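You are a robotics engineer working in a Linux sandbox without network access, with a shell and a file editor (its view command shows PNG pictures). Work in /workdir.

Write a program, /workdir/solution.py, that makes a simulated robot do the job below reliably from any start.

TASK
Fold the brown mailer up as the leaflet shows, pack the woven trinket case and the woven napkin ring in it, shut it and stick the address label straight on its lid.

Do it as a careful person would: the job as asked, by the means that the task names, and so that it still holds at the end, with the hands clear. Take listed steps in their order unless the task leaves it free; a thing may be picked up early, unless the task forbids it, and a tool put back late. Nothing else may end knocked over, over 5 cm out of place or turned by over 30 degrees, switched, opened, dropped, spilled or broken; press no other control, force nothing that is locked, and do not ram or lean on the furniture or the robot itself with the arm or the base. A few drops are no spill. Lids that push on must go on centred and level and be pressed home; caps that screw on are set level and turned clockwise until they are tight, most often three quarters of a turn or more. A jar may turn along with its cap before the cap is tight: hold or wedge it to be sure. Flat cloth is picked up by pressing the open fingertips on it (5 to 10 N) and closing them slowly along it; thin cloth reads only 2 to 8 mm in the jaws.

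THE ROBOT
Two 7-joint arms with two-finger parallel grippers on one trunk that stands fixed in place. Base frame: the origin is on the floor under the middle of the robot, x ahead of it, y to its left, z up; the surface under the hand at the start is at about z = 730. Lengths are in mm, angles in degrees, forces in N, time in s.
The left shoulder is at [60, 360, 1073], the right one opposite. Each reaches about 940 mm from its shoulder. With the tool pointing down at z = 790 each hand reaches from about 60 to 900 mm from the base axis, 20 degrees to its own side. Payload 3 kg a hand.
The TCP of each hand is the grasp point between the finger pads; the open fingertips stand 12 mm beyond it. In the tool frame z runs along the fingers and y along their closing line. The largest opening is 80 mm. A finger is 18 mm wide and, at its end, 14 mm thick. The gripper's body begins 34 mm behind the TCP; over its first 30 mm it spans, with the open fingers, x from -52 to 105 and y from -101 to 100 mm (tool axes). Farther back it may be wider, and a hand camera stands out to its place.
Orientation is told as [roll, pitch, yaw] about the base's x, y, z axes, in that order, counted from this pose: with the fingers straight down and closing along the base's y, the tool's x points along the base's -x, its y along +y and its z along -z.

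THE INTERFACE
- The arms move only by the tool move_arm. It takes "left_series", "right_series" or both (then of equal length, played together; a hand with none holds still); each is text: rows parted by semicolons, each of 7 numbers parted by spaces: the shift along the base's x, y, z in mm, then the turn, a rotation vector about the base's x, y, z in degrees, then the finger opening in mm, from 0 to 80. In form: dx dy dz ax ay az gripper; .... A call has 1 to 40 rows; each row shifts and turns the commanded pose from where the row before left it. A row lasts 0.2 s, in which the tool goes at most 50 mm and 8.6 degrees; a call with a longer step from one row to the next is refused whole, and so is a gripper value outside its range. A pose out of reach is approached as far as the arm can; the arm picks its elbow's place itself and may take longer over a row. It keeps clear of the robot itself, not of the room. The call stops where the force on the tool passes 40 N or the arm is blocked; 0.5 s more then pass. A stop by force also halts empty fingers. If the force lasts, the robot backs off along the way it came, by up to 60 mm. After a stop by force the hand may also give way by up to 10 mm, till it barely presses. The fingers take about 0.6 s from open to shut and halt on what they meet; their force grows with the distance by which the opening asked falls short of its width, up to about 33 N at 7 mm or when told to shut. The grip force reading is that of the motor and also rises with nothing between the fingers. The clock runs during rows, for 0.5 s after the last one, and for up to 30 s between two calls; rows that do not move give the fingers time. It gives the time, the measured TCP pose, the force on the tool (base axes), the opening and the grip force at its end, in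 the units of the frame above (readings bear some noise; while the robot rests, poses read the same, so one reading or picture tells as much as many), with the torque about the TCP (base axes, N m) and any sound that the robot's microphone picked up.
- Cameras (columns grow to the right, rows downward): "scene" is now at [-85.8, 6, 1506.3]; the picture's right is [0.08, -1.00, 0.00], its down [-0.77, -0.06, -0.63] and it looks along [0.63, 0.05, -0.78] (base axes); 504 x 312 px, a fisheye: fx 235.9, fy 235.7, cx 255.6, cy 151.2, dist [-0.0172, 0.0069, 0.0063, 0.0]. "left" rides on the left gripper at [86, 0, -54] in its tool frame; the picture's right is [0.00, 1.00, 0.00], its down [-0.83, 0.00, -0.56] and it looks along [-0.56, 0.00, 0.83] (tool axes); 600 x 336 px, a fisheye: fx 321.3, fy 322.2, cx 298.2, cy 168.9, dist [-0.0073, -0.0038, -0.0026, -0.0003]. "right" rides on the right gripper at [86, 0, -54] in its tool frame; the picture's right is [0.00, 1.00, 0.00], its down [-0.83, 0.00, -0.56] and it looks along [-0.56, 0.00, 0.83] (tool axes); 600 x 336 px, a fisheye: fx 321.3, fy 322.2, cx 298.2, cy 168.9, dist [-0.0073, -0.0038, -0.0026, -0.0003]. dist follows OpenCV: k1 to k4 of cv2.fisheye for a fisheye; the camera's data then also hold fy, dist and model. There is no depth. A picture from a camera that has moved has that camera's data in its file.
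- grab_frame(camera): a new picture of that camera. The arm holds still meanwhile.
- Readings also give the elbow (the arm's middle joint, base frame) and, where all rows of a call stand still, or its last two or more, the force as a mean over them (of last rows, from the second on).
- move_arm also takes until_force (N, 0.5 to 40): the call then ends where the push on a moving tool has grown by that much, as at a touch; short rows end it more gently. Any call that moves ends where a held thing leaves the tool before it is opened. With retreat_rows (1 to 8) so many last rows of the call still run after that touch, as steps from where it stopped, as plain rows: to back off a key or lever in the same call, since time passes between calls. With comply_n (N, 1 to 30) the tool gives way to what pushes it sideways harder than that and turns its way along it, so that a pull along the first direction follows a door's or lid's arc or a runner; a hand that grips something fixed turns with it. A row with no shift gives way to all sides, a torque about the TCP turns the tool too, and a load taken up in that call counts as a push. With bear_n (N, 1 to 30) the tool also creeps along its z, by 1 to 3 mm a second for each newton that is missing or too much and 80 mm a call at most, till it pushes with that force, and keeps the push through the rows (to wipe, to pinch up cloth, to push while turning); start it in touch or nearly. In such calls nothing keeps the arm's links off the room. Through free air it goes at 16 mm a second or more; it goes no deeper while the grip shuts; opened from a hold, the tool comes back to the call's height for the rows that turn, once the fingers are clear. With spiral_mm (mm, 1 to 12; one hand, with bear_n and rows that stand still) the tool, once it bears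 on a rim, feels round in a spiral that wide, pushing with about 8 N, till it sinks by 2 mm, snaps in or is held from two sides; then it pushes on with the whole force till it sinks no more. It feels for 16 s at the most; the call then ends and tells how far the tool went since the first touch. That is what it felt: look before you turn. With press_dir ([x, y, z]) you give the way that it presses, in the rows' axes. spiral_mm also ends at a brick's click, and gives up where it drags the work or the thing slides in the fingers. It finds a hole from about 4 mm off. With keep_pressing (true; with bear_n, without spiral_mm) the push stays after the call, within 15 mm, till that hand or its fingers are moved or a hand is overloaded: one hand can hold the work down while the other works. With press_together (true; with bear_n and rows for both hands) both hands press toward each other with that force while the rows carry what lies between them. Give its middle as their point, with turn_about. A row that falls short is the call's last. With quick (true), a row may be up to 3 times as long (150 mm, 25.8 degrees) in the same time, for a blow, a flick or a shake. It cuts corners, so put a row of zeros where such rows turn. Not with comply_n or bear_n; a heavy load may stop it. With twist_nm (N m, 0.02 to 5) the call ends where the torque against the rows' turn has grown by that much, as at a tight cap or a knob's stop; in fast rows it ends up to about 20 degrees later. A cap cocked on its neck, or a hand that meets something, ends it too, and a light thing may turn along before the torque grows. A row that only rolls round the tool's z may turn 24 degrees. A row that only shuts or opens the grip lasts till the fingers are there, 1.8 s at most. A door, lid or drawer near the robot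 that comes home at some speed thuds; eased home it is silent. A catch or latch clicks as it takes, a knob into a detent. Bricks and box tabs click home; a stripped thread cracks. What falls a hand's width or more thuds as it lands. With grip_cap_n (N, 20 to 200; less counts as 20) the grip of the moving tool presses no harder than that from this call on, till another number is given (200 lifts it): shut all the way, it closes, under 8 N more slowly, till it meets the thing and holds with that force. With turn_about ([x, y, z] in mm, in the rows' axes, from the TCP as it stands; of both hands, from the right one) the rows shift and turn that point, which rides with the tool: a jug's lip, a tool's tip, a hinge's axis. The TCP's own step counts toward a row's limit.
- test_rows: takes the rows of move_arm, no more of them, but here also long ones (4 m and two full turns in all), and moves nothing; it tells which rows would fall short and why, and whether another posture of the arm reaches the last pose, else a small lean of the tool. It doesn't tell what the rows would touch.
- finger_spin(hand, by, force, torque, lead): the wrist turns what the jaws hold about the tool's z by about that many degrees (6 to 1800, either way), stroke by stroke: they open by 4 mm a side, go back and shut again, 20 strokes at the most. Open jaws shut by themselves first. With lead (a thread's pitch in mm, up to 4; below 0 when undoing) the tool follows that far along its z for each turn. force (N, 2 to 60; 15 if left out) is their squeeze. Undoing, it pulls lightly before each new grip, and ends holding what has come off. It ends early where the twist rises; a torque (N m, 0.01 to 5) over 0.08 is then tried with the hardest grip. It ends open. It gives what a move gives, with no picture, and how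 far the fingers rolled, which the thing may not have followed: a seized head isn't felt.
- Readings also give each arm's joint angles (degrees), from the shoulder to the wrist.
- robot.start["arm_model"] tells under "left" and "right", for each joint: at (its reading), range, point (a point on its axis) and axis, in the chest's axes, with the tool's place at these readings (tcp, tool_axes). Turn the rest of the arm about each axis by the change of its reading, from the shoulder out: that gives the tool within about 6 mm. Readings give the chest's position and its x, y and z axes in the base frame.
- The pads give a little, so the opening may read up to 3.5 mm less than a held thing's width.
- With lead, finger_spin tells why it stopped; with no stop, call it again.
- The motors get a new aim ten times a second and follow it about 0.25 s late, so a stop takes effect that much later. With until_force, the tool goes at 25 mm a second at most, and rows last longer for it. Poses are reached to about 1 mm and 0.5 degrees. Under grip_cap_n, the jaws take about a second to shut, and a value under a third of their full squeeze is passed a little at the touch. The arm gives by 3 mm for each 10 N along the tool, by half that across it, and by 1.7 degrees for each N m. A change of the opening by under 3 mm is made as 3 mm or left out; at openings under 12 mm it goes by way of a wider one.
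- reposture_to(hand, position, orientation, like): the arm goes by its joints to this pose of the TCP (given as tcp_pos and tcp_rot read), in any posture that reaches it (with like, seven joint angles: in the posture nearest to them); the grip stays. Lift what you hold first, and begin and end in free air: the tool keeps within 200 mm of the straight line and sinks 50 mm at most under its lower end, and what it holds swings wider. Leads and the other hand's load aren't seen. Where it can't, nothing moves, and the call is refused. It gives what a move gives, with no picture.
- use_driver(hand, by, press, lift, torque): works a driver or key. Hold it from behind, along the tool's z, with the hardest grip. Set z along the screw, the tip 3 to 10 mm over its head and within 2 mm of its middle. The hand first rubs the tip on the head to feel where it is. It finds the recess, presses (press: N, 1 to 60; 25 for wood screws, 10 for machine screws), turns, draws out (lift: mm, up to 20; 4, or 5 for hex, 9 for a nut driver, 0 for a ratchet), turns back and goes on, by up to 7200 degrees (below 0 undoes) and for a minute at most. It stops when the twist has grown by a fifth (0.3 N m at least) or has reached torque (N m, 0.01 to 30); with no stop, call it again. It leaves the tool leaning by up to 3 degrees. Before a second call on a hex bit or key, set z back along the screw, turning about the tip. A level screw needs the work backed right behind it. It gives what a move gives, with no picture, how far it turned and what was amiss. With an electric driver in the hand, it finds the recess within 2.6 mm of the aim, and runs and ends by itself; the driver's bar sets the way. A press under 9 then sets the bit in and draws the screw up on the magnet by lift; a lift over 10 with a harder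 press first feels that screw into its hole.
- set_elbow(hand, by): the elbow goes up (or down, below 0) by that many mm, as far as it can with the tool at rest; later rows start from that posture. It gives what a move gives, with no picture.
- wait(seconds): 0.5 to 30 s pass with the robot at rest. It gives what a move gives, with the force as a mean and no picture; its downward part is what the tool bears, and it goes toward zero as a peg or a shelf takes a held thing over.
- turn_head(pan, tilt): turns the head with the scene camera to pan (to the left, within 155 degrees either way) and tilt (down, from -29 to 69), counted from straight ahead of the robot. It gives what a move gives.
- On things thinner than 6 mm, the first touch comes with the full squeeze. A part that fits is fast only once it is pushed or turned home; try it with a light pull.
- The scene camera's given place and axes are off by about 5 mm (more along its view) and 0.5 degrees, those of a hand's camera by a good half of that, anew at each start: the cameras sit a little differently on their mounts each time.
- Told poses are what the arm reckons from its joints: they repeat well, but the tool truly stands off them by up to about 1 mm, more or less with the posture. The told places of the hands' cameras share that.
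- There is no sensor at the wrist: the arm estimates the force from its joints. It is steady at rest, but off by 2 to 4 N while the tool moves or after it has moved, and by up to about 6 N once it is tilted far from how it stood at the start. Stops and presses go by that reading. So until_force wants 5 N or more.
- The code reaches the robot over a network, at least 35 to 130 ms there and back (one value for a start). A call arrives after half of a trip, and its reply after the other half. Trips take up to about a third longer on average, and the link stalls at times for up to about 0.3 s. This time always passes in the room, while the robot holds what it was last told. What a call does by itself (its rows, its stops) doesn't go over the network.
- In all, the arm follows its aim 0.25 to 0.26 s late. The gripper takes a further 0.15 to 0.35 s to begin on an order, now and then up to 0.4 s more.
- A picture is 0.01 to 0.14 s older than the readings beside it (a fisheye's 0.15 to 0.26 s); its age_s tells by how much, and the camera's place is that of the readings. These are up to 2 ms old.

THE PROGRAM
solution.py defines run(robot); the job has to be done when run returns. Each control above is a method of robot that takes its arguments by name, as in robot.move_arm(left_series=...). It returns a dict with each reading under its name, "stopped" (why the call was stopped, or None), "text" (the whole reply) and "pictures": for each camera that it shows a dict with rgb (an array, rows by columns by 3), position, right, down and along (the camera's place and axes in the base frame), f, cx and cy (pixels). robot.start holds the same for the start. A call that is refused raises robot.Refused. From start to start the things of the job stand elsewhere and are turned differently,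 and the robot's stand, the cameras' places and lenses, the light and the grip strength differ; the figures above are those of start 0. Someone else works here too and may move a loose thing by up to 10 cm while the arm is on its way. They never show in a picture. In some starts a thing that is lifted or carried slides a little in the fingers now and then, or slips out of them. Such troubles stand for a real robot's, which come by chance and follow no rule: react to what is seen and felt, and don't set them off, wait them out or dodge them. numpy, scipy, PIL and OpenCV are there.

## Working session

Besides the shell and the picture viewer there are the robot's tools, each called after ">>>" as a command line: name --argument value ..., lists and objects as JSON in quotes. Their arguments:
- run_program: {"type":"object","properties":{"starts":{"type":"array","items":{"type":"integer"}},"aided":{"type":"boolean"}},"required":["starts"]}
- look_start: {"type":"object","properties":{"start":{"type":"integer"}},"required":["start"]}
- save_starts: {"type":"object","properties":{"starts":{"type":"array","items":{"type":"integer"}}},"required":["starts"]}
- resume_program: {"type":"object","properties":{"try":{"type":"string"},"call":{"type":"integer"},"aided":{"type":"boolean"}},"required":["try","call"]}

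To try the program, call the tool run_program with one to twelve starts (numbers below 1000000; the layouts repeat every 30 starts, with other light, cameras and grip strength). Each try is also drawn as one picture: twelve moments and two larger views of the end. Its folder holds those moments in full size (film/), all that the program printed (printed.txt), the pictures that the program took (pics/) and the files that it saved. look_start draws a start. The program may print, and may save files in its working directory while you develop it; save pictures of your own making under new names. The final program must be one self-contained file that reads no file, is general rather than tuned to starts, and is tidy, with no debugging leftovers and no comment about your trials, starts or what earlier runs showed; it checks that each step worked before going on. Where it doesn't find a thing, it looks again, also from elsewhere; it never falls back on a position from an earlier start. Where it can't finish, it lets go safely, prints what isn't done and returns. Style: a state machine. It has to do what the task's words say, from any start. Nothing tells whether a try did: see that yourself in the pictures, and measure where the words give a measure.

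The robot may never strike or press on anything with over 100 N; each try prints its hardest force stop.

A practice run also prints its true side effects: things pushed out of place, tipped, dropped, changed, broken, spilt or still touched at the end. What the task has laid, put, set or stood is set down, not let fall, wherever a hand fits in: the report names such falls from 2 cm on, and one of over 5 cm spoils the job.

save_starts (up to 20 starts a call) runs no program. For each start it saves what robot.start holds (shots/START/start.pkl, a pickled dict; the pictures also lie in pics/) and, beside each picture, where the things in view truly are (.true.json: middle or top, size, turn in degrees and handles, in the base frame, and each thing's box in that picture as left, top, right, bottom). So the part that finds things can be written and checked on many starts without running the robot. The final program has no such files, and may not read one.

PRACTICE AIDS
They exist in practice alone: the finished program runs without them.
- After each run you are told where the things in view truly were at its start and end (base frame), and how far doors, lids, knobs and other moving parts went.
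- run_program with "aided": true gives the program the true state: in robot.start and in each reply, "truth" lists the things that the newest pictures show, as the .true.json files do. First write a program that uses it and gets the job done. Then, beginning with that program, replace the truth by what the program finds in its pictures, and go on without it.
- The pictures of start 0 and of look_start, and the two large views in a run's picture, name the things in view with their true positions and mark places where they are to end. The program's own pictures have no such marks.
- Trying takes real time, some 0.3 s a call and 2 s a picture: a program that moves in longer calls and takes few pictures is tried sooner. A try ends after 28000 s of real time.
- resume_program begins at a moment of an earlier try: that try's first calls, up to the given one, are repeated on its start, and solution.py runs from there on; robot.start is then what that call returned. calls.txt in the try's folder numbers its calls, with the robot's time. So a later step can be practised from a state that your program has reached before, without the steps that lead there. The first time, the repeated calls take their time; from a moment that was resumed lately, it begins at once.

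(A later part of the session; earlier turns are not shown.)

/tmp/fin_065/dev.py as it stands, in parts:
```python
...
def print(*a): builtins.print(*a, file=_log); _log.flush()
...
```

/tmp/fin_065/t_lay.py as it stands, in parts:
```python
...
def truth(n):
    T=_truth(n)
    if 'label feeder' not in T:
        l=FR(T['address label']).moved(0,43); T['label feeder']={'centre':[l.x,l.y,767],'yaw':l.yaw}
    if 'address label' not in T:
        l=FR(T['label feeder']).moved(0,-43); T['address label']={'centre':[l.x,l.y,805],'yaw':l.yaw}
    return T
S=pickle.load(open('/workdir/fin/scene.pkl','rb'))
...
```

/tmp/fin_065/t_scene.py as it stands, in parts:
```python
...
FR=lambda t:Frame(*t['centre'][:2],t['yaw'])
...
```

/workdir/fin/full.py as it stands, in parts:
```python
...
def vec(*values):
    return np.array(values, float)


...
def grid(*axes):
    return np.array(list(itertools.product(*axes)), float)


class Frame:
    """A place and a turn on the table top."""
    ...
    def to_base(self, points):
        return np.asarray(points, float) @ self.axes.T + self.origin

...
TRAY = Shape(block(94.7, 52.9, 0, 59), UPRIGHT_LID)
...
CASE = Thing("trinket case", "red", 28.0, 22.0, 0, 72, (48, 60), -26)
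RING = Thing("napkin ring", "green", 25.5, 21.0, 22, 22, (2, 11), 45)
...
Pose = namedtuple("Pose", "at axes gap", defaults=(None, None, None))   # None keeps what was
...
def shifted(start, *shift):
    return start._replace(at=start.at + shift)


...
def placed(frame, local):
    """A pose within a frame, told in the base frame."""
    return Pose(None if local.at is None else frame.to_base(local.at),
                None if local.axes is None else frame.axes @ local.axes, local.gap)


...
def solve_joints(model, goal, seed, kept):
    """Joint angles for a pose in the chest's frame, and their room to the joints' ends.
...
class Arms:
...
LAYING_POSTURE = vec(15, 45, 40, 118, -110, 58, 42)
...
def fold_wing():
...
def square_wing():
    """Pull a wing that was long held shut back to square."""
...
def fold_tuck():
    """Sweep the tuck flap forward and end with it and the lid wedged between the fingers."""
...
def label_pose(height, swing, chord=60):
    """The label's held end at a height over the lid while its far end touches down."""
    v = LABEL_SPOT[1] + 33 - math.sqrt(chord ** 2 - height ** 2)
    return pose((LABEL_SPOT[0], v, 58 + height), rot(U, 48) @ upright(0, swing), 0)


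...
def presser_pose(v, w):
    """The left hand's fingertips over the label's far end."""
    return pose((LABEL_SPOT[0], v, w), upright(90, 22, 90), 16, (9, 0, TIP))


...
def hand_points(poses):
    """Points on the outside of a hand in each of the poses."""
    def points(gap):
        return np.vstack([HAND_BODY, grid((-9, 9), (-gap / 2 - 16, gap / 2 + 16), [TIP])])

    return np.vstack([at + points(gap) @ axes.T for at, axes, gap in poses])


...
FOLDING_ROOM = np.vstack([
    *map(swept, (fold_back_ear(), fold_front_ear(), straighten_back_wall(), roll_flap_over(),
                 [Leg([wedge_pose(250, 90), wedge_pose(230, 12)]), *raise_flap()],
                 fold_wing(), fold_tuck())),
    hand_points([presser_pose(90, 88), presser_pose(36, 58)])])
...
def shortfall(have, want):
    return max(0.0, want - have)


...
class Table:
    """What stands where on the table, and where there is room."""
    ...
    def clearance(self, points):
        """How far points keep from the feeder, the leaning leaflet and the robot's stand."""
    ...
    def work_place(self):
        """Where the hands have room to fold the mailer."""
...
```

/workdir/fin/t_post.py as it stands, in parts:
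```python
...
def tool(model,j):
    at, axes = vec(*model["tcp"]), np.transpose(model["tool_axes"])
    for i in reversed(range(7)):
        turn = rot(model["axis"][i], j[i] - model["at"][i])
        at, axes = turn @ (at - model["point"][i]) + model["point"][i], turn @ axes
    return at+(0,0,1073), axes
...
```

```bash
cd /workdir; cat fin/S; cat fin/mk; ls runs | tail -8; ls runs/085_start62 | head -30; tail -40 runs/085_start62/log.txt | cut -c1-260
```

```text
#!/bin/bash
cd /workdir; date; for d in runs/$1_*; do echo "## $d"; grep -E "^(TROUBLE|END|[a-z_]+: |Not done|The mailer|Traceback)|leant|passed its limit|other arm" $d/log.txt | sed -E 's/ (back|front|[LR](back|front)Ear|[LR]outer|[LR]inner)=[0-9]+//g; s/ (leaflet|feeder)\[[^]]*\]//g; s/\(the readings.*//' | cut -c1-${2:-230}; done
#!/bin/bash
# mk [STOP] [STRICT] [RESUME]
cd /workdir/fin; cat p1.py p2.py p3.py p4.py p5.py p6.py > full.py
if [ "$1" == final ]; then grep -v "# DEV" full.py > ../solution.py; else
(cat full.py dev.py; echo "STOP='${1:-}'; STRICT=${2:-1}; RESUME='${3:+/workdir/runs/$3}'") > ../solution.py; fi
python3 -m pyflakes full.py 2>/dev/null; python3 -c "import ast;ast.parse(open('../solution.py').read())"
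084_start48
084_start49
085_start35
085_start36
085_start37
085_start52
085_start62
085_start63
calls.txt
film
film.png
log.txt
pics
printed.txt
solution.py
state_0.pkl
state_103.pkl
state_125.pkl
state_16.pkl
state_161.pkl
state_195.pkl
state_244.pkl
state_264.pkl
state_283.pkl
state_286.pkl
state_334.pkl
state_42.pkl
state_6.pkl
state_61.pkl
state_75.pkl
300 t532 let_go l[-68,-51,34] g39.9 F[-2,0,1] |   J[[-12,19,22,153,20,8,-101]]
301 t533 let_go l[-80,-52,102] g39.9 F[-1,0,0] |   J[[-16,5,25,156,24,20,-103]]
302 t535 fold_lid l[-190,-51,171] g39.9 F[-1,-1,1] |   J[[-24,-8,16,154,20,37,-114]]
303 t539 fold_lid l[-115,101,106] g39.9 F[-4,-1,2] | case[504,237,744,91,0]  J[[-32,35,21,114,50,63,-141]]
304 t542 fold_lid l[-66,50,100] g39.9 F[-6,-3,2] | Lwing=137  J[[-32,30,25,126,56,57,-146]]
305 t543 fold_lid l[-60,52,95] g5.7 F[-6,-2,3] | Lwing=172  J[[-31,31,25,126,57,57,-146]]
306 t547 fold_lid l[-150,43,135] g31.9 F[-2,-1,0] | Lwing=91  J[[-38,26,20,125,50,67,-145]]
307 t550 fold_lid l[-10,108,198] g43.7 F[-1,-1,1] |   J[[-6,15,21,120,-8,46,-70]]
308 t554 fold_lid l[-10,46,161] g43.7 F[0,-1,6] | lid=3 tuck=85  J[[-6,10,21,134,-6,37,-69]]
309 t557 fold_lid l[-10,41,140] g35.7 F[-3,2,6] | tuck=107  J[[-5,35,20,99,-1,87,-73]]
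310 t560 fold_lid r[150,45,135] g31.5 F[1,-4,-2] | Rwing=104 tuck=103  J[[8,33,25,115,82,39,-137]]
311 t562 fold_lid r[103,0,108] g49.8 F[1,-4,-2] |   J[[60,34,-12,107,163,5,-156]]
312 t564 fold_lid r[77,32,108] g49.8 F[1,-2,-2] | mailer[517,213,731,-88,0] ring[511,164,743,44,0] case[507,237,744,92,0]  J[[59,40,-10,97,151,2,-143]]
313 t565 fold_lid r[88,32,108] g49.8 F[0,-3,-1] | Rwing=88  J[[62,39,-14,101,147,4,-136]]
314 t568 fold_lid r[177,-7,150] g49.8 F[2,-3,-1] |   J[[73,23,-28,123,145,11,-137]]
315 t570 fold_lid r[260,20,190] g49.8 F[-2,-1,-3] |   J[[58,13,-28,128,32,37,-84]]
   fit 317 TRAY ['right'] q0.88 [517.8 215.5 -88.6] moved [-6.3  6.8  1.1] err [-1.5  0.9 -0.6]
318 t574 fold_lid l[-10,37,138] g31.5 F[-1,0,6] | mailer[519,219,731,-88,0] tuck=117 ring[514,170,743,45,0] case[509,243,744,92,0] !! stopped in row 3 (left hand): the held thing left the tool; the commanded pose is now the measured one  J[[-6,31,20,106,-1,78,
319 t575 fold_lid l[-10,38,135] g31.5 F[-1,-1,7] | lid=5 tuck=125  J[[-6,31,20,106,-2,77,-73]]
   fit 321 TRAY ['right'] q0.89 [519.7 220.6 -88.5] moved [-5.   2.   0.1] err [-1.6 -0.2 -0.5]
322 t578 fold_lid l[-10,26,131] g31.5 F[-1,2,3] | mailer[523,223,731,-89,0] back=91 lid=11 ring[517,173,743,45,0] case[513,248,744,92,0]  J[[-7,24,21,118,-2,64,-73]]
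   fit 324 TRAY ['right'] q0.86 [523.2 224.1 -89. ] moved [-3.5  3.5 -0.5] err [-1.1  0.2 -0. ]
325 t582 fold_lid l[-10,16,126] g31.5 F[-1,3,6] | lid=16  J[[-7,18,21,127,-3,51,-73]]
   fit 327 TRAY ['right'] q0.85 [523.  226.5 -89.1] moved [-2.3 -0.1 -0.1] err [-1.5  0.1 -0.1]
328 t585 fold_lid l[-10,4,119] g31.5 F[-2,0,5] | mailer[521,228,731,-89,0] lid=26 ring[515,177,743,44,0] case[512,253,744,91,0]  J[[-6,13,20,137,-6,35,-70]]
   fit 330 TRAY ['right'] q0.85 [521.7 228.9 -89.2] moved [-2.4 -1.3 -0.1] err [-0.8  0.7 -0.2]
331 t589 fold_lid l[-10,-7,108] g31.5 F[-1,0,8] | lid=38  J[[-4,11,17,147,-15,18,-62]]
   fit 333 TRAY ['right'] q0.85 [520.9 231.2 -89.2] moved [-2.3 -0.7 -0. ] err [-1.2 -0.  -0.2]
334 t593 fold_lid l[-10,-16,95] g31.9 F[-2,-2,6] | mailer[521,232,731,-89,0] lid=51 ring[515,181,743,44,0] case[512,258,744,91,0]  J[[21,13,-14,150,-56,-1,-25]]
== shut_lid call 334 t593 cpu9 [ 21  13 -14 150 -56  -1 -25] [ 58  13 -28 128  32  37 -84]
   fit 336 TRAY ['right'] q0.69 [521.6 233.7 -89.4] moved [-2.5  0.7 -0.2] err [-1.7  0.6 -0.4]
337 t598 shut_lid l[-10,-21,77] g31.9 F[-1,1,3] | mailer[527,235,731,-89,0] lid=67 tuck=119 ring[519,181,743,43,0] case[517,262,744,91,0]  J[[11,16,-1,140,-140,9,60]]
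338 t601 shut_lid l[-10,-41,76] g61.9 F[0,-2,4] | mailer[520,235,731,-89,0] lid=73 tuck=102 ring[512,180,743,43,0] case[510,264,744,92,0]  J[[29,32,-18,116,-163,-33,90]]
339 t603 shut_lid l[-11,-44,57] g61.9 F[-1,0,4] | lid=91 tuck=89  J[[35,35,-26,117,-152,-32,80]]
340 t604 shut_lid l[-10,-44,56] g61.6 F[-3,-2,14] |   J[[35,35,-26,117,-152,-31,80]]
341 t611 shut_lid l[-10,-44,56] g61.9 F[-2,-2,14] |   J[[35,35,-26,117,-152,-31,80]]
342 t614 shut_lid l[-11,-65,71] g80.2 F[-1,1,-1] |   J[[40,32,-31,122,-150,-32,78]]
343 t616 shut_lid l[-11,-69,106] g80.2 F[-1,-1,-1] |  !! left hand out of reach, approached as far as the arm can: row 5 (row 5: joint 5, 6 at its end (1 is at the shoulder); short by 11.0 mm and 1.0 degrees)  J[[34,25,-22,122,-164,-33,92]]
TROUBLE shut_lid out of reach, approached as far as the arm can: row 5 (row 5: joint 5, 6 at its end (1 is at the shoulder); short by 11.0 mm and 1.0
END t616 label[525,-267,805,-61,0] mailer[519,236,731,-89,0] back=91 front=89 LbackEar=90 LfrontEar=89 Linner=92 Lwing=91 Louter=90 Ltop=87 lid=92 RbackEar=89 RfrontEar=89 Rinner=88 Rwing=89 Router=90 Rtop=91 tuck=88 feeder[563,-246,767,-61,0] leaflet[773,57,8
```

```bash
cd /workdir/fin; cat p1.py | sed -n 1,177p; ls; cat t_park.py; cat t_hold.py
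```

```text
"""Fold the mailer, pack the trinket case and the napkin ring, shut it and label it.

Places are mostly told in the mailer's own frame: the origin lies on the table under the
middle of its floor, u runs to its right, v toward its lid and w upward. Units are mm,
degrees and N. A side is +1 for the mailer's right and -1 for its left.
"""
import contextlib
import itertools
import math
import re
from collections import Counter, namedtuple

import cv2
import numpy as np
from scipy import ndimage, optimize
from scipy.spatial.transform import Rotation

LEFT, RIGHT = "left", "right"
HAND = {-1: LEFT, 1: RIGHT}
TABLE = 730.0
SQUARE = -90.0          # yaw of a frame whose v points straight away from the robot
U, V, W = np.eye(3)


class Trouble(Exception):
    """A step did not work out."""


# ---------------------------------------------------------------- geometry

def vec(*values):
    return np.array(values, float)


def sin(degrees):
    return math.sin(math.radians(degrees))


def cos(degrees):
    return math.cos(math.radians(degrees))


def wrap(degrees):
    return (degrees + 180) % 360 - 180


def rot(axis, degrees):
    axis = np.asarray(axis, float)
    return Rotation.from_rotvec(axis / np.linalg.norm(axis) * degrees, degrees=True).as_matrix()


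def grid(*axes):
    return np.array(list(itertools.product(*axes)), float)


class Frame:
    """A place and a turn on the table top."""

    def __init__(self, x, y, yaw):
        self.x, self.y, self.yaw = float(x), float(y), wrap(float(yaw))
        self.origin = vec(x, y, TABLE)
        self.axes = np.array([[cos(yaw), -sin(yaw), 0], [sin(yaw), cos(yaw), 0], [0, 0, 1]])

    def to_base(self, points):
        return np.asarray(points, float) @ self.axes.T + self.origin

    def to_local(self, points):
        return (np.asarray(points, float) - self.origin) @ self.axes

    def moved(self, du=0.0, dv=0.0, turn=0.0):
        return Frame(*self.to_base((du, dv, 0))[:2], self.yaw + turn)

    def offset(self, other):
        """The other frame's shift (u, v) and turn as seen from this one."""
        return vec(*self.to_local(other.origin)[:2], wrap(other.yaw - self.yaw))

    def near(self, other, distance, turn):
        offset = self.offset(other)
        return np.hypot(*offset[:2]) <= distance and abs(offset[2]) <= turn


ROOM = Frame(0, 0, SQUARE)


# ---------------------------------------------------------------- shapes

def rectangle(u0, u1, v0, v1):
    return [(u0, v0), (u1, v0), (u1, v1), (u0, v1)]


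def along_outline(corners, spacing):
    """Points along a closed outline, and the outline's direction at each."""
    corners = np.asarray(corners, float)
    points, directions = [], []
    for a, b in zip(corners, np.roll(corners, -1, 0)):
        length = np.linalg.norm(b - a)
        count = max(1, round(length / spacing))
        points += [a + (b - a) * (i + 0.5) / count for i in range(count)]
        directions += [(b - a) / length] * count
    return np.array(points), np.array(directions)


class Shape:
    """Flat faces that make up a thing; only the edges of the firm ones are measured."""

    def __init__(self, firm, loose=()):
        self.faces = []
        for face in [*firm, *loose]:
            face = np.asarray(face, float)
            steps = np.linspace(0, 1, 4, endpoint=False)[None, :, None]
            rim = face[:, None] + (np.roll(face, -1, 0) - face)[:, None] * steps
            self.faces.append(rim.reshape(-1, 3))
        outlines = [along_outline(face, 5) for face in firm]
        self.points, self.directions = (np.vstack(part) for part in zip(*outlines))


def card(outline, place=lambda points: points):
    """The two faces of a panel of card, from its outline in the flat blank."""
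    return [place(np.array([(u, v, w) for u, v in outline], float)) for w in (0, CARD)]


def hinged(point, axis, degrees):
    return lambda points: (points - point) @ rot(axis, degrees).T + point


def block(u, v, w0, w1):
    bottom, top = ([(*corner, w) for corner in rectangle(-u, u, -v, v)] for w in (w0, w1))
    return [bottom, top] + [[bottom[i - 1], bottom[i], top[i], top[i - 1]] for i in range(4)]


def both_sides(outline):
    return [[(side * u, v) for u, v in outline] for side in (1, -1)]


CARD = 2.8
WALL = 57.0
FRONT_HINGE, BACK_HINGE = vec(0, -51.5, 1.4), vec(0, 51.5, 1.4)
FRONT_EDGE = -108.5
SIDE_HINGE = 93.3
LID_V, LID_W, LID_DEPTH = 53.5, 58.4, 99.7
NOOK = vec(137.5, 53, 0)    # the inner corner between an ear and a side flap
EAR = [(90, 54), (137.5, 54), (137.5, 92), (112, 106.5), (90, 107)]
FLAP = [(93.3, -53), (150.3, -53), (150.3, -49), (212.7, -46), (212.7, 46), (150.3, 49),
        (150.3, 53), (93.3, 53)]
WING = [(82, 110), (100, 120), (110, 128), (120, 140), (129, 154), (129, 184), (82, 201)]
TUCK = [(-77, 208.2), (77, 208.2), (77, 238), (71, 252), (57, 258), (-57, 258), (-71, 252),
        (-77, 238)]
FLOOR = [rectangle(-93.3, 93.3, -51.5, 51.5)]
LID = [rectangle(-82, 82, 108.5, 208.2), TUCK, *both_sides(WING)]
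BACK = [rectangle(-90, 90, 51.5, 108.5), *both_sides(EAR)]
FRONT = [[(u, -v) for u, v in outline] for outline in BACK]


def cards(outlines, place=lambda points: points):
    return [face for outline in outlines for face in card(outline, place)]


BLANK = Shape(cards(FLOOR + both_sides(FLAP) + FRONT + BACK + LID))
UPRIGHT_LID = cards(LID, hinged(BACK_HINGE, U, 90))
RAISED = {side: Shape(cards([flap]), block(90, 53, 0, 59) + UPRIGHT_LID)
          for side, flap in zip((1, -1), both_sides(FLAP))}
TRAY = Shape(block(94.7, 52.9, 0, 59), UPRIGHT_LID)
PARCEL = Shape(block(94.7, 52.9, 0, 59))

LABEL_W = 75.0              # the label's height on its feeder
LABEL, STUCK_LABEL = (Shape([[(u, v, w) for u, v in rectangle(-30, 30, -40, 40)]])
                      for w in (LABEL_W, 59))
TRAY_BLOCK = vec(-130, -55, -1), vec(130, 90, 210)
FEEDER = vec(-60, -40, -1), vec(60, 102, 77)    # its corners in the label's frame

# The case is taken across, the ring by its wall: grip is the TCP's distance from the middle,
# opening and held tell the jaws' width before and in the grip, spot is u in the mailer.
Thing = namedtuple("Thing", "name colour radius height grip opening held spot")
CASE = Thing("trinket case", "red", 28.0, 22.0, 0, 72, (48, 60), -26)
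RING = Thing("napkin ring", "green", 25.5, 21.0, 22, 22, (2, 11), 45)
THINGS = (CASE, RING)

L
S
T
dev.py
ed.py
full.py
mk
p1.py
p2.py
p3.py
p4.py
p5.py
p6.py
probe1.py
probe2.py
scene.pkl
t_cal.py
t_col.py
t_edge.py
t_hold.py
t_lab.py
t_lab2.py
t_lay.py
t_park.py
t_plan.py
t_post.py
t_scene.py
t_sim.py
t_sim2.py
t_sim3.py
t_sim4.py
t_thing.py
t_tw.py
src=open('/workdir/fin/t_lay.py').read().split("if __name__=='__main__':")[0]
exec(src)
for k in(3,4,5): exec(open(f'/workdir/fin/p{k}.py').read())
import sys
ims=[]
for n in map(int,sys.argv[1:]) if sys.argv[1:] else range(30):
    T=truth(n); e,le,lf=S[n]; t=Table(e,le); t.leaflet=lf; t.label=FR(T['address label'])
    t.things={CASE:vec(*T['woven trinket case']['centre'][:2]),RING:vec(*T['woven napkin ring']['centre'][:2])}
    m=FR(T['brown mailer']); w=t.work_place(); b=t.brink_place(m,w)
    busy=t.busy(m,b,w); out=[]; parks=[]
    for th in t.in_the_way(busy):
        old=t.things[th]; p=t.things[th]=t.parking_place(th,busy); parks.append(p)
        out.append('%s %s->%s uv%s apart%d room%d'%(th.name[:4],old.astype(int),p.astype(int),w.to_local((*p,0))[:2].astype(int),np.linalg.norm(busy[:,:2]-p,axis=1).min()-th.radius,t.hand_room(th,p,-90)))
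    print('%2d e%d l%d work %d %d brink %d %d'%(n,e,le,w.x,w.y,b.x,b.y),*out,[w.to_local((*p,0))[:2].astype(int).tolist() for p in t.things.values()])
exec(open('t_post.py').read().split("M={")[0])
def pts(model,j):
    out=[]
    for k in (3,5):
        at,ax=vec(*model['point'][k]),vec(*model['axis'][k])
        for i in reversed(range(k)):
            turn = rot(model["axis"][i], j[i] - model["at"][i]); at, ax = turn @ (at - model["point"][i]) + model["point"][i], turn @ ax
        out.append((at+(0,0,1073),ax))
    return out
def ik5(side,p,q,j5):
    m=S['arm_model'][HAND[side]]
    def miss(j):
        at,ax=tool(m,j); return [*(at-p.at),*5*turn_between(ax,p.axes),j[4]-j5]
    r=optimize.least_squares(miss,q); return r.x,r.cost
for side in(-1,1):
  for x,y in ((495,150),(420,150),(435,225),(455,0),(577,45)):
    f=Frame(x,y,-90); p=placed(f,sided(side,hold_pose(68,39))); print('side',side,x,y)
    for j5 in (-40,-20,0,30,55,80):
        q,c=ik5(side,p,vec(10,20,15,150,j5,0,-60-j5),j5); (el,_),(wr,ax)=pts(S['arm_model'][HAND[side]],q)
        print('  ',q,'c%.1f'%c,'elbow',f.to_local(el),'wrist',f.to_local(wr),'axis',np.round(f.axes.T@ax*100))
```

```bash
cd /workdir; for d in runs/07[6-9]_* runs/08*; do l=$(grep -n "^== shut_lid" $d/log.txt | head -1 | cut -d: -f1); [ -z "$l" ] && continue; echo "$d $(sed -n "$((l-1))p" $d/log.txt | grep -o 'mailer\[[^]]*\]')  $(sed -n "$((l-3)),$((l+5))p" $d/log.txt | grep -o 'J\[\[[^]]*\]' | tr '\n' ' ')"; done; cat fin/t_post.py | head -30; cat fin/probe2.py; cat fin/dev.py
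```

```text
runs/080_start0   J[[26,17,15,136,-20,24,-32] J[[41,18,-1,139,-49,15,-3] J[[55,21,-13,136,-89,16,39] J[[21,20,21,137,-17,25,-33] J[[23,23,19,137,-20,23,-31] J[[24,23,18,137,-21,22,-30] 
runs/083_start0   J[[28,10,15,136,-4,34,-43] J[[33,14,12,140,-6,26,-39] J[[53,16,-11,142,-46,13,-2] J[[70,22,-28,137,-84,12,38] J[[29,19,14,138,-12,24,-36] J[[31,19,12,139,-15,21,-32] 
runs/084_start31 mailer[508,131,731,-91,0]  J[[11,14,14,142,-17,20,-51] J[[31,15,-10,146,-53,4,-17] J[[44,20,-20,137,-123,7,57] J[[6,16,20,144,-15,21,-53] J[[8,19,18,144,-18,18,-51] J[[8,19,17,144,-19,18,-50] 
runs/084_start41 mailer[492,120,731,-96,0]  J[[6,11,21,146,-21,19,-44] J[[24,14,-3,146,-62,4,-14] J[[29,18,-4,139,-127,10,53] J[[2,16,25,146,-18,21,-54] J[[4,18,22,146,-22,18,-51] J[[5,19,21,146,-23,17,-50] 
runs/084_start48 mailer[495,188,731,-94,0]  J[[-2,10,20,149,-15,17,-63] J[[25,12,-14,150,-66,-1,-16] J[[16,15,1,142,-141,10,62] J[[-6,12,24,151,-16,18,-62] J[[-3,15,21,151,-20,16,-58] J[[-2,16,20,151,-22,14,-57] 
runs/084_start49   J[[15,16,14,138,-18,21,-47] J[[34,17,-8,142,-49,7,-16] J[[52,22,-26,134,-114,6,52] J[[11,18,18,140,-15,23,-48] J[[12,21,17,140,-18,20,-46] J[[13,21,16,140,-18,20,-46] 
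runs/085_start35   J[[4,11,17,145,-17,19,-54] J[[25,13,-9,148,-59,4,-15] J[[30,17,-10,140,-127,9,57] J[[1,14,21,147,-15,20,-55] J[[3,17,19,147,-19,17,-52] J[[3,18,18,147,-20,16,-51] 
runs/085_start36   J[[10,13,17,143,-18,21,-46] J[[29,14,-5,146,-58,7,-9] J[[38,17,-12,140,-114,11,50] J[[7,16,22,145,-16,21,-47] J[[9,18,19,145,-20,18,-45] J[[10,19,18,145,-21,18,-44] 
runs/085_start37   J[[15,13,14,142,-18,20,-47] J[[34,15,-8,145,-56,6,-12] J[[45,19,-17,138,-118,9,53] J[[10,16,20,145,-15,21,-50] J[[12,19,18,144,-18,18,-47] J[[12,19,17,144,-19,17,-46] 
runs/085_start62 mailer[521,232,731,-89,0]  J[[-4,11,17,147,-15,18,-62] J[[21,13,-14,150,-56,-1,-25] J[[11,16,-1,140,-140,9,60] J[[29,32,-18,116,-163,-33,90] J[[35,35,-26,117,-152,-32,80] J[[35,35,-26,117,-152,-31,80] 
runs/085_start63   J[[8,15,14,140,-18,21,-52] J[[27,16,-8,144,-49,5,-22] J[[43,21,-22,134,-124,5,57] J[[5,17,19,142,-15,23,-54] J[[6,20,17,142,-18,20,-52] J[[7,20,16,142,-19,19,-51] 
import pickle,sys
exec(''.join(open(f'/workdir/fin/p{k}.py').read() for k in (1,3,4)))
S=pickle.load(open('/workdir/shots/4/start.pkl','rb')); np.set_printoptions(precision=0,suppress=True,linewidth=200)
def tool(model,j):
    at, axes = vec(*model["tcp"]), np.transpose(model["tool_axes"])
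    for i in reversed(range(7)):
        turn = rot(model["axis"][i], j[i] - model["at"][i])
        at, axes = turn @ (at - model["point"][i]) + model["point"][i], turn @ axes
    return at+(0,0,1073), axes
def ik(side,p,q,tw):
    m=S['arm_model'][HAND[side]]
    def miss(j):
        at,ax=tool(m,j); return [*(at-p.at),*5*turn_between(ax,p.axes),j[2]-tw]
    r=optimize.least_squares(miss,q); return r.x,r.cost
M={'bear':fold_back_ear(),'fear':fold_front_ear(),'straight':straighten_back_wall(),'flap':[Leg([wedge_pose(250,90),wedge_pose(230,12)])]+raise_flap(),'roll':roll_flap_over(),'wing':fold_wing()+leave_wing(),'sq':square_wing(),'tuck':fold_tuck()+lower_lid(),'hold':take_front_wall(39,40,4)}
if __name__=='__main__':
  for x,y in eval(sys.argv[1]):
    f=Frame(x,y,-90); print('work',x,y)
    for name,legs in M.items():
      row=[]
      for tw in eval(sys.argv[2]):
        q=vec(10,10,tw,135,0,40,-60); Q=[]
        cur=placed(f,OVER_FLAP)
        for l in legs:
            for p in in_rows(cur,Leg([placed(f,a) for a in l.poses],60,15)):
                q,c=ik(1,p,q,tw); Q.append(q); cur=p
        Q=np.array(Q); row.append('tw%d J2 %d..%d J4 %d J5 %d..%d J6 %d..%d J7 %d..%d'%(tw,Q[:,1].min(),Q[:,1].max(),Q[:,3].max(),Q[:,4].min(),Q[:,4].max(),Q[:,5].min(),Q[:,5].max(),Q[:,6].min(),Q[:,6].max()))
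      print('%-8s'%name,' | '.join(row))
import builtins
_log=open('log.txt','w')
def print(*a): builtins.print(*a,file=_log); _log.flush()
def run(robot):
    arms=Arms(robot); arms.rest(-1,1)
    def J(t): print(t,*[(np.round(arms.reading(s,'joint angles')).astype(int).tolist(),np.round(arms.reading(s,'elbow')).astype(int).tolist()) for s in(-1,1)],'t%.0f'%arms.readings['clock'])
    def test(s,p):
        r=arms._rows(s,Leg(p,3000,45))
        t=arms.call('test_rows',**{HAND[s]+'_series':as_text(arms.aim[s],r)})['text']
        if 'fall short' not in t: return None
        m=re.search(r'\(row (\d+): (.*?); short by ([\d.]+)',t); return '%s:%s:%s'%(m.group(1),m.group(2).replace('the arm would meet the ','')[:9],m.group(3))
    def thin(legs,k=1):
        p=[q for l in legs for q in l.poses if q.at is not None]; return p[::k]
    sk={'backear':thin(fold_back_ear()),'frontear':thin(fold_front_ear()),'straighten':thin(straighten_back_wall()),
        'flap':[wedge_pose(250,90),wedge_pose(230,12)]+thin(raise_flap())+thin(roll_flap_over())+[clamp_pose(14,9)],
        'take':thin(take_front_wall(39,40)),'wing':thin(fold_wing())+thin(leave_wing())}
    def alltests(s): return [(n,r) for n,p in sk.items() if (n,s)!=('straighten',1) and (r:=test(s,[sided(s,q) for q in p]))]
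    def hp(lean): r=rot(U,4); return Pose(FRONT_HINGE+r@(70,0,40),r@upright(0,lean),0)
    for x,y in((425,165),(490,-60),(490,60),(490,230)):
      for s in(1,-1):
        arms.frame=Frame(x,y,SQUARE); print('==',x,y,'worker',s)
        try:
          for t in HAND: arms.call('reposture_to',hand=HAND[t],like=arms.rest_joints[t].tolist(),position=arms.reading(t,'tcp_pos').tolist(),orientation=arms.reading(t,'tcp_rot').tolist()); arms.resync(t)
          arms.travel({s:sided(s,ASIDE),-s:sided(-s,hp(10))}); J('start'); print('    ',alltests(s))
          arms.go(-s,sided(-s,hp(18))); print('  lean18',alltests(s)); arms.go(-s,sided(-s,hp(10)))
          p=arms.point(-s); r=arms.call('set_elbow',hand=HAND[-s],by=-30); J('holder-30'); print('    ',alltests(s),arms.point(-s)-p)
          r=arms.call('set_elbow',hand=HAND[s],by=-30); J('worker-30'); print('    ',alltests(s))
          r=arms.call('set_elbow',hand=HAND[-s],by=-40); J('holder-70'); print('    ',alltests(s))
        except Trouble as e: print('trouble',e)
        arms.rest_joints,keep={},arms.rest_joints; arms.rest(-1,1); arms.rest_joints=keep; J('rest')


# ================= development harness
import builtins, pickle, os, sys, time, traceback
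_log = open('log.txt', 'w')
np.set_printoptions(precision=1, suppress=True, linewidth=250)
def print(*a): builtins.print(*a, file=_log); _log.flush()
_T = {}; _n = [0]; _last = ['']; _job = [None]
_SHT = {'brown mailer ': '', 'right ': 'R', 'left ': 'L', ' wall': '', 'wall ': '', 'lid wing': 'wing', 'tuck flap': 'tuck', ' ear': 'Ear'}
def _short(n):
    for a, c in _SHT.items(): n = n.replace(a, c)
    return n
def _FR(n):
    t = _T.get(n); return t and Frame(*t['centre'][:2], t['yaw'])
_shown = {}
def _delta():
    out = []
    for n, t in sorted(_T.items()):
        if 'now' in t:
            if abs(t['now'] - _shown.get(n, 0)) > 2.5: _shown[n] = t['now']; out.append('%s=%.0f' % (_short(n), t['now']))
        elif 'centre' in t and 'yaw' in t:
            p = vec(*t['centre'], t['yaw'], t.get('tilt', 0))
            if n not in _shown or abs(p - _shown[n]).max() > 2.5: _shown[n] = p; out.append('%s%s' % (n.split()[-1], p.astype(int).tolist()))
    return ' '.join(out).replace(', ', ',')
_call = Arms.call
def call(self, control, **a):
    r = _call(self, control, **a); _n[0] += 1
    for t in r.get('truth') or []: _T[t['name']] = t
    extra = [l[:200] for l in r['text'].split('\n') if l and not l.startswith(('clock', 'left_', 'right_', 'chest', 'head pan', 'stops so far', 'left joints allow', 'right joints allow', 'taken', 'every'))]
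    extra = ['touch' if 'as was asked' in l else l for l in extra]
    f = [x for x in traceback.extract_stack()[:-1] if x.name not in ('move', 'go', 'play', 'shift', 'travel', 'call', '<listcomp>', 'reposture')][-1]
    if control in ('move_arm', 'reposture_to'):
        ss = [s for s in HAND if HAND[s] + '_series' in a or a.get('hand') == HAND[s]]
        d = ' '.join('%s%s g%.1f F%s' % (HAND[s][0], np.round(self.point(s)).astype(int).tolist() if self.point(s)[2] > 7 else np.round(self.point(s), 1).tolist(), self.gap(s), np.round(self.frame.axes.T @ self.reading(s, 'wrist_force')).astype(int).tolist()) for s in ss).replace(', ', ',')
        J = ' J' + str([np.round(self.reading(s, 'joint angles')).astype(int).tolist() for s in ss]).replace(', ', ',')
        print(_n[0], 't%.0f' % self.readings['clock'], f.name[:9], d, '|', _delta(), *(['!!', *extra] if extra else []), J)
    elif control == 'test_rows': print(_n[0], 'test', r['text'][:300])
    elif control == 'grab_frame':
        d = _delta()
        if d: print(_n[0], 'pic', a['camera'], d)
    return r
Arms.call = call
_fit = fit
def fit(shots, shape, guess, *a, **k):
    fr, q = _fit(shots, shape, guess, *a, **k)
    name = [n for n, s in dict(BLANK=BLANK, R1=RAISED[1], L1=RAISED[-1], TRAY=TRAY, PARCEL=PARCEL, LABEL=LABEL, STUCK=STUCK_LABEL).items() if s is shape][0]
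    t = _FR('address label' if name in ('LABEL', 'STUCK') else 'brown mailer')
    print('   fit', _n[0], name, [s.camera for s in shots], 'q%.2f' % q, vec(fr.x, fr.y, fr.yaw), 'moved', guess.offset(fr), 'err', t and t.offset(fr), *([s.mount for s in shots[:2]] if k.get('calibrate') else []))
    return fr, q
_ft = find_thing
def find_thing(shot, thing, *a, **k):
    p = _ft(shot, thing, *a, **k); t = _T.get('woven ' + thing.name)
    print('   thing', _n[0], thing.name, p, 'err', None if p is None or t is None else p - t['centre'][:2]); return p
_bs = brown_share
def brown_share(*a):
    v = _bs(*a); print('   brown', v); return v
class Halt(Exception): pass
def _wrap(name):
    f = getattr(Job, name)
    def g(self):
        if name == STOP: raise Halt()
        print('==', name, 'call', _n[0], 't%.0f' % self.arms.readings['clock'], 'cpu%.0f' % time.process_time(), *[np.round(self.arms.reading(s, 'joint angles')).astype(int) for s in HAND])
        d = {k: v for k, v in self.__dict__.items() if k != 'arms'}
        fr = lambda x: x and (x.x, x.y, x.yaw)
        t = d['table']
        st = dict(state=name, n=_n[0], aim={s: tuple(p) for s, p in self.arms.aim.items()}, frame=fr(self.arms.frame), T=_T,
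                  frames={k: fr(v) for k, v in d.items() if isinstance(v, Frame)}, carried=self.carried and self.carried.name,
                  plain={k: v for k, v in d.items() if not isinstance(v, (Frame, Table, Thing)) and k not in ('packed',)},
                  table=t and (t.edge, t.left, t.leaflet, fr(t.label), {k.name: v for k, v in t.things.items()}))
        pickle.dump(st, open('state_%d.pkl' % _n[0], 'wb'))
        try: return f(self)
        except Trouble as e:
            if STRICT and name not in ('make_room', 'pack', 'bring_to_brink', 'calibrate'): print('TROUBLE', name, e); raise Halt()
            raise
    setattr(Job, name, g)
for _s in itertools.chain(*Job.STEPS.values()): _wrap(_s)
def run(robot):
    job = Job(robot); state = 'survey'
    for t in robot.start.get('truth') or []: _T[t['name']] = t
    if RESUME:
        st = pickle.load(open(RESUME, 'rb')); state = st['state']; _n[0] = st['n']; _T.update(st['T'])
        job.arms.aim = {s: Pose(*p) for s, p in st['aim'].items()}; job.arms.frame = Frame(*st['frame'])
        job.__dict__.update(st['plain']); job.__dict__.update({k: Frame(*v) for k, v in st['frames'].items()})
        by = {t.name: t for t in THINGS}; job.carried = by.get(st['carried'])
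        e, l, lf, lab, th = st['table']; job.table = Table(e, l); job.table.leaflet = lf; job.table.label = Frame(*lab); job.table.things = {by[k]: v for k, v in th.items()}
    try: job.run(state)
    except Halt:
        for c in ('scene', LEFT, RIGHT): job.arms.call('grab_frame', camera=c)
    except Exception: print(traceback.format_exc())
    _shown.clear(); print('END t%.0f' % job.arms.readings['clock'], _delta())
```

```bash
cd /workdir/fin; cat > t_lid.py <<'E'
src=open('/workdir/fin/t_lay.py').read().split("if __name__=='__main__':")[0]
exec(src)
for k in(3,4,5): exec(open(f'/workdir/fin/p{k}.py').read())
import sys
LR=np.vstack([*map(swept,(fold_wing(),fold_tuck(),square_wing())),hand_points([presser_pose(90, 88), presser_pose(36, 58)]),TRAY.points[::5]])
for n in range(30):
    T=truth(n); e,le,lf=S[n]; t=Table(e,le); t.leaflet=lf; t.label=FR(T['address label'])
    t.things={CASE:vec(*T['woven trinket case']['centre'][:2]),RING:vec(*T['woven napkin ring']['centre'][:2])}
    w=t.work_place()
    D=lambda f: np.hypot(f.x-60,f.y-360)
    def cost(f): return 20*shortfall(t.clearance(f.to_base(LR)),20)+2*shortfall(D(f),520)+shortfall(130,f.y)+0.2*np.hypot(f.x-w.x,f.y-w.y)
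    f=min((Frame(x,y,-90) for x,y in grid(np.arange(max(e+110,420),620,15),np.arange(-30,286,15))),key=cost)
    print(n,'edge',e,'leaf',lf and np.round(lf),'label',int(t.label.x),int(t.label.y),int(t.label.yaw),'work',w.x,w.y,'D%d'%D(w),'clr%d'%t.clearance(w.to_base(FOLDING_ROOM)),'| lid',f.x,f.y,'D%d'%D(f),'clr%d'%t.clearance(f.to_base(LR)))
E
python3 t_lid.py
```

```text
0 edge 337.0 leaf [775. 102.] label 689 -242 -92 work 462.0 0.0 D539 clr20 | lid 462.0 0.0 D539 clr31
1 edge 337.0 leaf [788.  10.] label 531 -378 -63 work 492.0 90.0 D509 clr28 | lid 507.0 90.0 D522 clr50
2 edge 227.0 leaf [666.  64.] label 525 -267 -61 work 510.0 210.0 D474 clr20 | lid 510.0 165.0 D490 clr19
3 edge 233.0 leaf [684. -58.] label 477 -337 -108 work 510.0 135.0 D503 clr21 | lid 525.0 120.0 D523 clr26
4 edge 243.0 leaf [ 686. -222.] label 387 -434 -101 work 495.0 30.0 D546 clr30 | lid 495.0 30.0 D546 clr52
5 edge 327.0 leaf [790.  78.] label 628 -257 -77 work 482.0 150.0 D471 clr33 | lid 542.0 150.0 D525 clr24
6 edge 331.0 leaf [762. -76.] label 588 -306 -97 work 501.0 105.0 D509 clr20 | lid 516.0 105.0 D522 clr40
7 edge 389.0 leaf [804. 104.] label 711 -253 -53 work 499.0 105.0 D507 clr27 | lid 529.0 120.0 D526 clr20
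8 edge 285.0 leaf [732.  62.] label 450 -346 -80 work 495.0 135.0 D489 clr25 | lid 525.0 120.0 D523 clr65
9 edge 323.0 leaf [770.  44.] label 523 -302 -75 work 493.0 165.0 D474 clr24 | lid 523.0 120.0 D521 clr23
10 edge 227.0 leaf [698. -58.] label 467 -346 -70 work 495.0 150.0 D483 clr32 | lid 525.0 120.0 D523 clr38
11 edge 333.0 leaf [764.  94.] label 522 -323 -113 work 473.0 120.0 D477 clr21 | lid 518.0 105.0 D524 clr65
12 edge 321.0 leaf [800. -34.] label 640 -255 -115 work 431.0 30.0 D496 clr19 | lid 611.0 120.0 D601 clr21
13 edge 337.0 leaf [788. 170.] label 665 -166 -93 work 507.0 225.0 D466 clr19 | lid 462.0 30.0 D520 clr26
14 edge 293.0 leaf [764.  -4.] label 461 -329 -73 work 495.0 165.0 D476 clr31 | lid 525.0 120.0 D523 clr74
15 edge 279.0 leaf [742.  30.] label 602 -240 -85 work 495.0 165.0 D476 clr21 | lid 555.0 165.0 D532 clr27
16 edge 333.0 leaf [816. -36.] label 676 -205 -113 work 443.0 30.0 D505 clr25 | lid 458.0 15.0 D526 clr22
17 edge 275.0 leaf [686. -42.] label 529 -264 -105 work 510.0 210.0 D474 clr22 | lid 525.0 120.0 D523 clr28
18 edge 293.0 leaf [756. -52.] label 561 -226 -121 work 495.0 180.0 D470 clr21 | lid 555.0 135.0 D543 clr23
19 edge 289.0 leaf [764.  32.] label 586 -322 -119 work 510.0 90.0 D524 clr22 | lid 510.0 90.0 D524 clr32
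20 edge 321.0 leaf [768.  19.] label 613 -329 -69 work 491.0 75.0 D516 clr24 | lid 506.0 90.0 D521 clr33
21 edge 325.0 leaf [ 736. -220.] label 499 -373 -90 work 495.0 105.0 D504 clr32 | lid 510.0 90.0 D524 clr76
22 edge 279.0 leaf [742.  16.] label 494 -205 -109 work 435.0 225.0 D398 clr23 | lid 555.0 120.0 D550 clr22
23 edge 287.0 leaf [750. 130.] label 435 -253 -105 work 510.0 210.0 D474 clr24 | lid 525.0 120.0 D523 clr42
24 edge 467.0 leaf [894.  12.] label 755 -342 -61 work 577.0 45.0 D605 clr30 | lid 577.0 45.0 D605 clr30
25 edge 225.0 leaf [652.  44.] label 534 -292 -71 work 495.0 180.0 D470 clr21 | lid 495.0 135.0 D489 clr23
26 edge 323.0 leaf [ 746. -242.] label 521 -448 -103 work 493.0 30.0 D544 clr25 | lid 493.0 30.0 D544 clr99
27 edge 339.0 leaf [774.  76.] label 625 -268 -60 work 494.0 135.0 D488 clr20 | lid 569.0 165.0 D545 clr24
28 edge 225.0 leaf [700. -95.] label 503 -355 -90 work 495.0 120.0 D496 clr29 | lid 525.0 120.0 D523 clr39
29 edge 231.0 leaf [710. -12.] label 506 -271 -108 work 510.0 210.0 D474 clr20 | lid 525.0 120.0 D523 clr47
```

```bash
cd /workdir; tail -22 runs/085_start37/log.txt | cut -c1-330; grep -h -A1 -E "reposture|   way" runs/08[45]_*/log.txt | head -0; for d in runs/06[0-9]_* runs/07* runs/08*; do l=$(grep -n "^== stick_label" $d/log.txt | head -1 | cut -d: -f1); [ -z "$l" ] && continue; echo "$d $(sed -n "${l}p" $d/log.txt | cut -d' ' -f7-) $(sed -n "$l,\$p" $d/log.txt | grep -E 'stick_lab r' | head -2 | grep -o 'J\[\[[^]]*\]' | tr '\n' ' ')"; done
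```

```text
327 t538 take_labe l[-260,21,190] g80.0 F[0,-1,-1] |   J[[-2,-1,-1,143,22,43,-113]]
328 t540 take_labe r[61,0,204] g39.7 F[0,-2,0] |   J[[18,33,-16,92,10,57,-128]]
329 t542 untwist r[60,0,203] g39.7 F[0,-2,0] |   J[[-4,32,10,92,-7,56,-118]]
   fit 331 LABEL ['right'] q1.00 [ 710.7 -252.6  -53.3] moved [ 0.  -1.1  0.7] err [-0.5 -0.  -0.3]
   way 58.333333333333336 0 [ -54.5   59.8   51.5  109.6 -135.7   -1.4  -22. ]
332 t547 pose_for_ r[0,20,191] g39.7 F[1,1,1] |   J[[-49,49,52,114,-82,-2,-64]]
333 test every row is in reach
334 t549 take_labe r[0,-40,100] g39.7 F[1,0,2] |   J[[-59,64,55,113,-125,3,-38]]
335 t550 take_labe r[0,-22,77] g39.7 F[1,-2,1] |   J[[-56,69,54,109,-126,4,-39]]
336 t553 take_labe r[0,-24,86] g0.2 F[0,1,3] | label[715,-250,814,-53,0]  J[[-57,67,54,110,-125,4,-39]]
337 t556 take_labe r[0,-14,108] g0.2 F[0,-1,1] | label[721,-245,825,-53,29]  J[[-54,63,53,110,-120,2,-40]]
338 t558 take_labe r[0,0,160] g0.2 F[0,-3,1] | label[727,-241,868,-53,46]  J[[-48,51,48,111,-103,-5,-46]]
== stick_label call 338 t558 cpu10 [  -2   -1   -1  143   22   43 -113] [ -48   51   48  111 -103   -5  -46]
339 t561 locate l[0,-29,188] g80.0 F[1,1,-1] |   J[[2,0,31,142,0,38,31]]
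340 t563 untwist l[0,-30,188] g80.0 F[1,1,-1] |   J[[2,0,31,142,0,38,31]]
   fit 342 PARCEL ['left'] q0.73 [486.1 100.4 -92.6] moved [-0.1  0.5  0. ] err [ 0.5  2.2 -0.6]
343 t570 stick_lab l[-119,101,173] g15.8 F[0,-1,1] |   J[[-14,28,31,106,-9,72,-162]]
344 t571 untwist l[-120,102,173] g15.8 F[0,0,-2] |   J[[4,25,11,106,0,71,-168]]
345 t572 stick_lab r[342,240,190] g0.2 F[2,0,1] | label[726,-241,898,-53,49]  J[[-50,46,49,117,-82,-6,-64]]
TROUBLE stick_label reposture_to was refused: it found no way there; nothing moved
346 pic scene label[727,-241,899,-53,46]
END t572 label[727,-241,899,-53,46] mailer[484,101,731,-92,0] back=91 front=89 LbackEar=90 LfrontEar=89 Linner=92 Lwing=91 Louter=90 Ltop=88 lid=92 RbackEar=90 RfrontEar=89 Rinner=87 Rwing=89 Router=90 Rtop=92 tuck=88 feeder[745,-227,767,-53,0] leaflet[889,112,863,-82,0] ring[476,50,743,128,0] case[475,132,744,-137,0]
runs/065_start4 [   6    1   -2  140   24   40 -105] [-135   40   79  163 -131   -1  -16] J[[-143,32,90,164,-125,-9,-15] J[[-3,16,41,132,-134,22,62] 
runs/070_start13 [   0  -10   10  154   29   37 -103] [  -7   24   25  121 -120   23   37] J[[-8,20,24,122,-115,20,32] J[[9,3,38,144,-98,34,43] 
runs/070_start22 [ -29   -7    6  149   21   46 -127] [  -1    0   26  152 -108   32   53] J[[-1,-6,26,153,-101,29,46] J[[30,33,39,110,-87,59,31] 
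runs/070_start24 [ -11   12   13  126   17   43 -101] [ -36   49   31   90 -135  -17   -1] J[[-33,44,27,90,-133,-21,2] J[[3,26,39,119,-100,40,28] 
runs/075_start10 [ -14   -2    3  144   22   43 -116] [-114   65   77  160 -141   24  -28] J[[-117,61,84,161,-134,21,-29] J[[19,27,38,118,-92,49,31] 
runs/075_start17 [ -16   -6    4  148   23   43 -118] [  -4    2   17  148 -124   26   56] J[[-4,-2,16,149,-118,22,50] J[[22,24,38,120,-90,51,34] 
runs/075_start23 [ -25    3    7  137   19   47 -122] [  3  -6  28 160 -83  46  39] J[[4,-13,28,161,-77,44,32] J[[34,46,40,90,-81,83,20] 
runs/075_start29 [ -14    2   -5  138   20   46 -123] [ -12   -1   25  152 -122   27   58] J[[-12,-7,24,153,-116,22,51] J[[26,37,39,104,-90,57,27] 
runs/084_start48 [ -22    4    8  136   19   47 -123] [ -2   9  24 141 -96  40  46] J[[-3,4,24,142,-91,38,41] J[[25,33,40,109,-87,60,32] 
runs/085_start35 [  10    1  -22  140   22   45 -119] [ -65   44   68  132 -140   24   11] J[[-67,40,70,132,-135,20,9] J[[21,30,39,114,-90,53,30] 
runs/085_start36 [  -3   -3   -2  145   22   42 -113] [ -28   11   32  138 -143   20   57] J[[-29,7,32,138,-139,15,54] J[[16,22,39,124,-92,47,34] 
runs/085_start37 [  -2   -1   -1  143   22   43 -113] [ -48   51   48  111 -103   -5  -46] J[[-50,46,49,117,-82,-6,-64] 
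runs/085_start63 [ -11    4    2  136   21   45 -115] [ -17   -7   21  158 -136   22   66] J[[-18,-12,21,158,-132,17,60] J[[19,28,37,115,-91,50,30] 
```

```bash
cd /workdir/fin; cat > t_rep.py <<'E'
exec(open('t_post.py').read().split("M={")[0])
m=S['arm_model']['right']
def path(a,b):
    a,b=vec(*a),vec(*b); P=np.array([tool(m,a+(b-a)*s)[0] for s in np.linspace(0,1,21)])
    d=P[-1]-P[0]; d/=np.linalg.norm(d); dev=np.linalg.norm((P-P[0])-np.outer((P-P[0])@d,d),axis=1).max()
    print(a,b,'dev %.0f sink %.0f'%(dev,min(P[0,2],P[-1,2])-P[:,2].min()),P[0],P[-1])
f=Frame(486,100,-92.6); p=placed(f,shifted(label_pose(40,0),0,0,90))
g,room=solve_joints(m,Pose(p.at-(0,0,1073),p.axes),LAYING_POSTURE,2); print(g,room)
path([-50,46,49,117,-82,-6,-64],g)
path([-143,32,90,164,-125,-9,-15],[-3,16,41,132,-134,22,62])
path([-33,44,27,90,-133,-21,2],[3,26,39,119,-100,40,28])
path([-117,61,84,161,-134,21,-29],[19,27,38,118,-92,49,31])
path([-67,40,70,132,-135,20,9],[21,30,39,114,-90,53,30])
E
sed -i 's/+lower_lid()//' t_post.py; python3 t_rep.py; grep -n "reposture" /workdir/runs/085_start37/calls.txt | tail -3 | cut -c1-400
```

```text
[ 15.  20.  40. 126. -91.  48.  36.] 47.81193274204339
[-50.  46.  49. 117. -82.  -6. -64.] [ 15.  20.  40. 126. -91.  48.  36.] dev 55 sink 43 [ 704. -260.  925.] [468.  76. 926.]
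[-143.   32.   90.  164. -125.   -9.  -15.] [  -3.   16.   41.  132. -134.   22.   62.] dev 87 sink 59 [ 378. -439.  927.] [496.   6. 920.]
[ -33.   44.   27.   90. -133.  -21.    2.] [   3.   26.   39.  119. -100.   40.   28.] dev 72 sink 0 [ 747. -345.  930.] [580.  28. 930.]
[-117.   61.   84.  161. -134.   21.  -29.] [ 19.  27.  38. 118. -92.  49.  31.] dev 134 sink 117 [ 460. -351.  932.] [483. 121. 920.]
[ -67.   40.   70.  132. -135.   20.    9.] [ 21.  30.  39. 114. -90.  53.  30.] dev 60 sink 26 [ 616. -258.  922.] [481. 143. 922.]
332:332 547.3 s reposture_to
340:340 562.7 s reposture_to
344:344 571.0 s reposture_to
```

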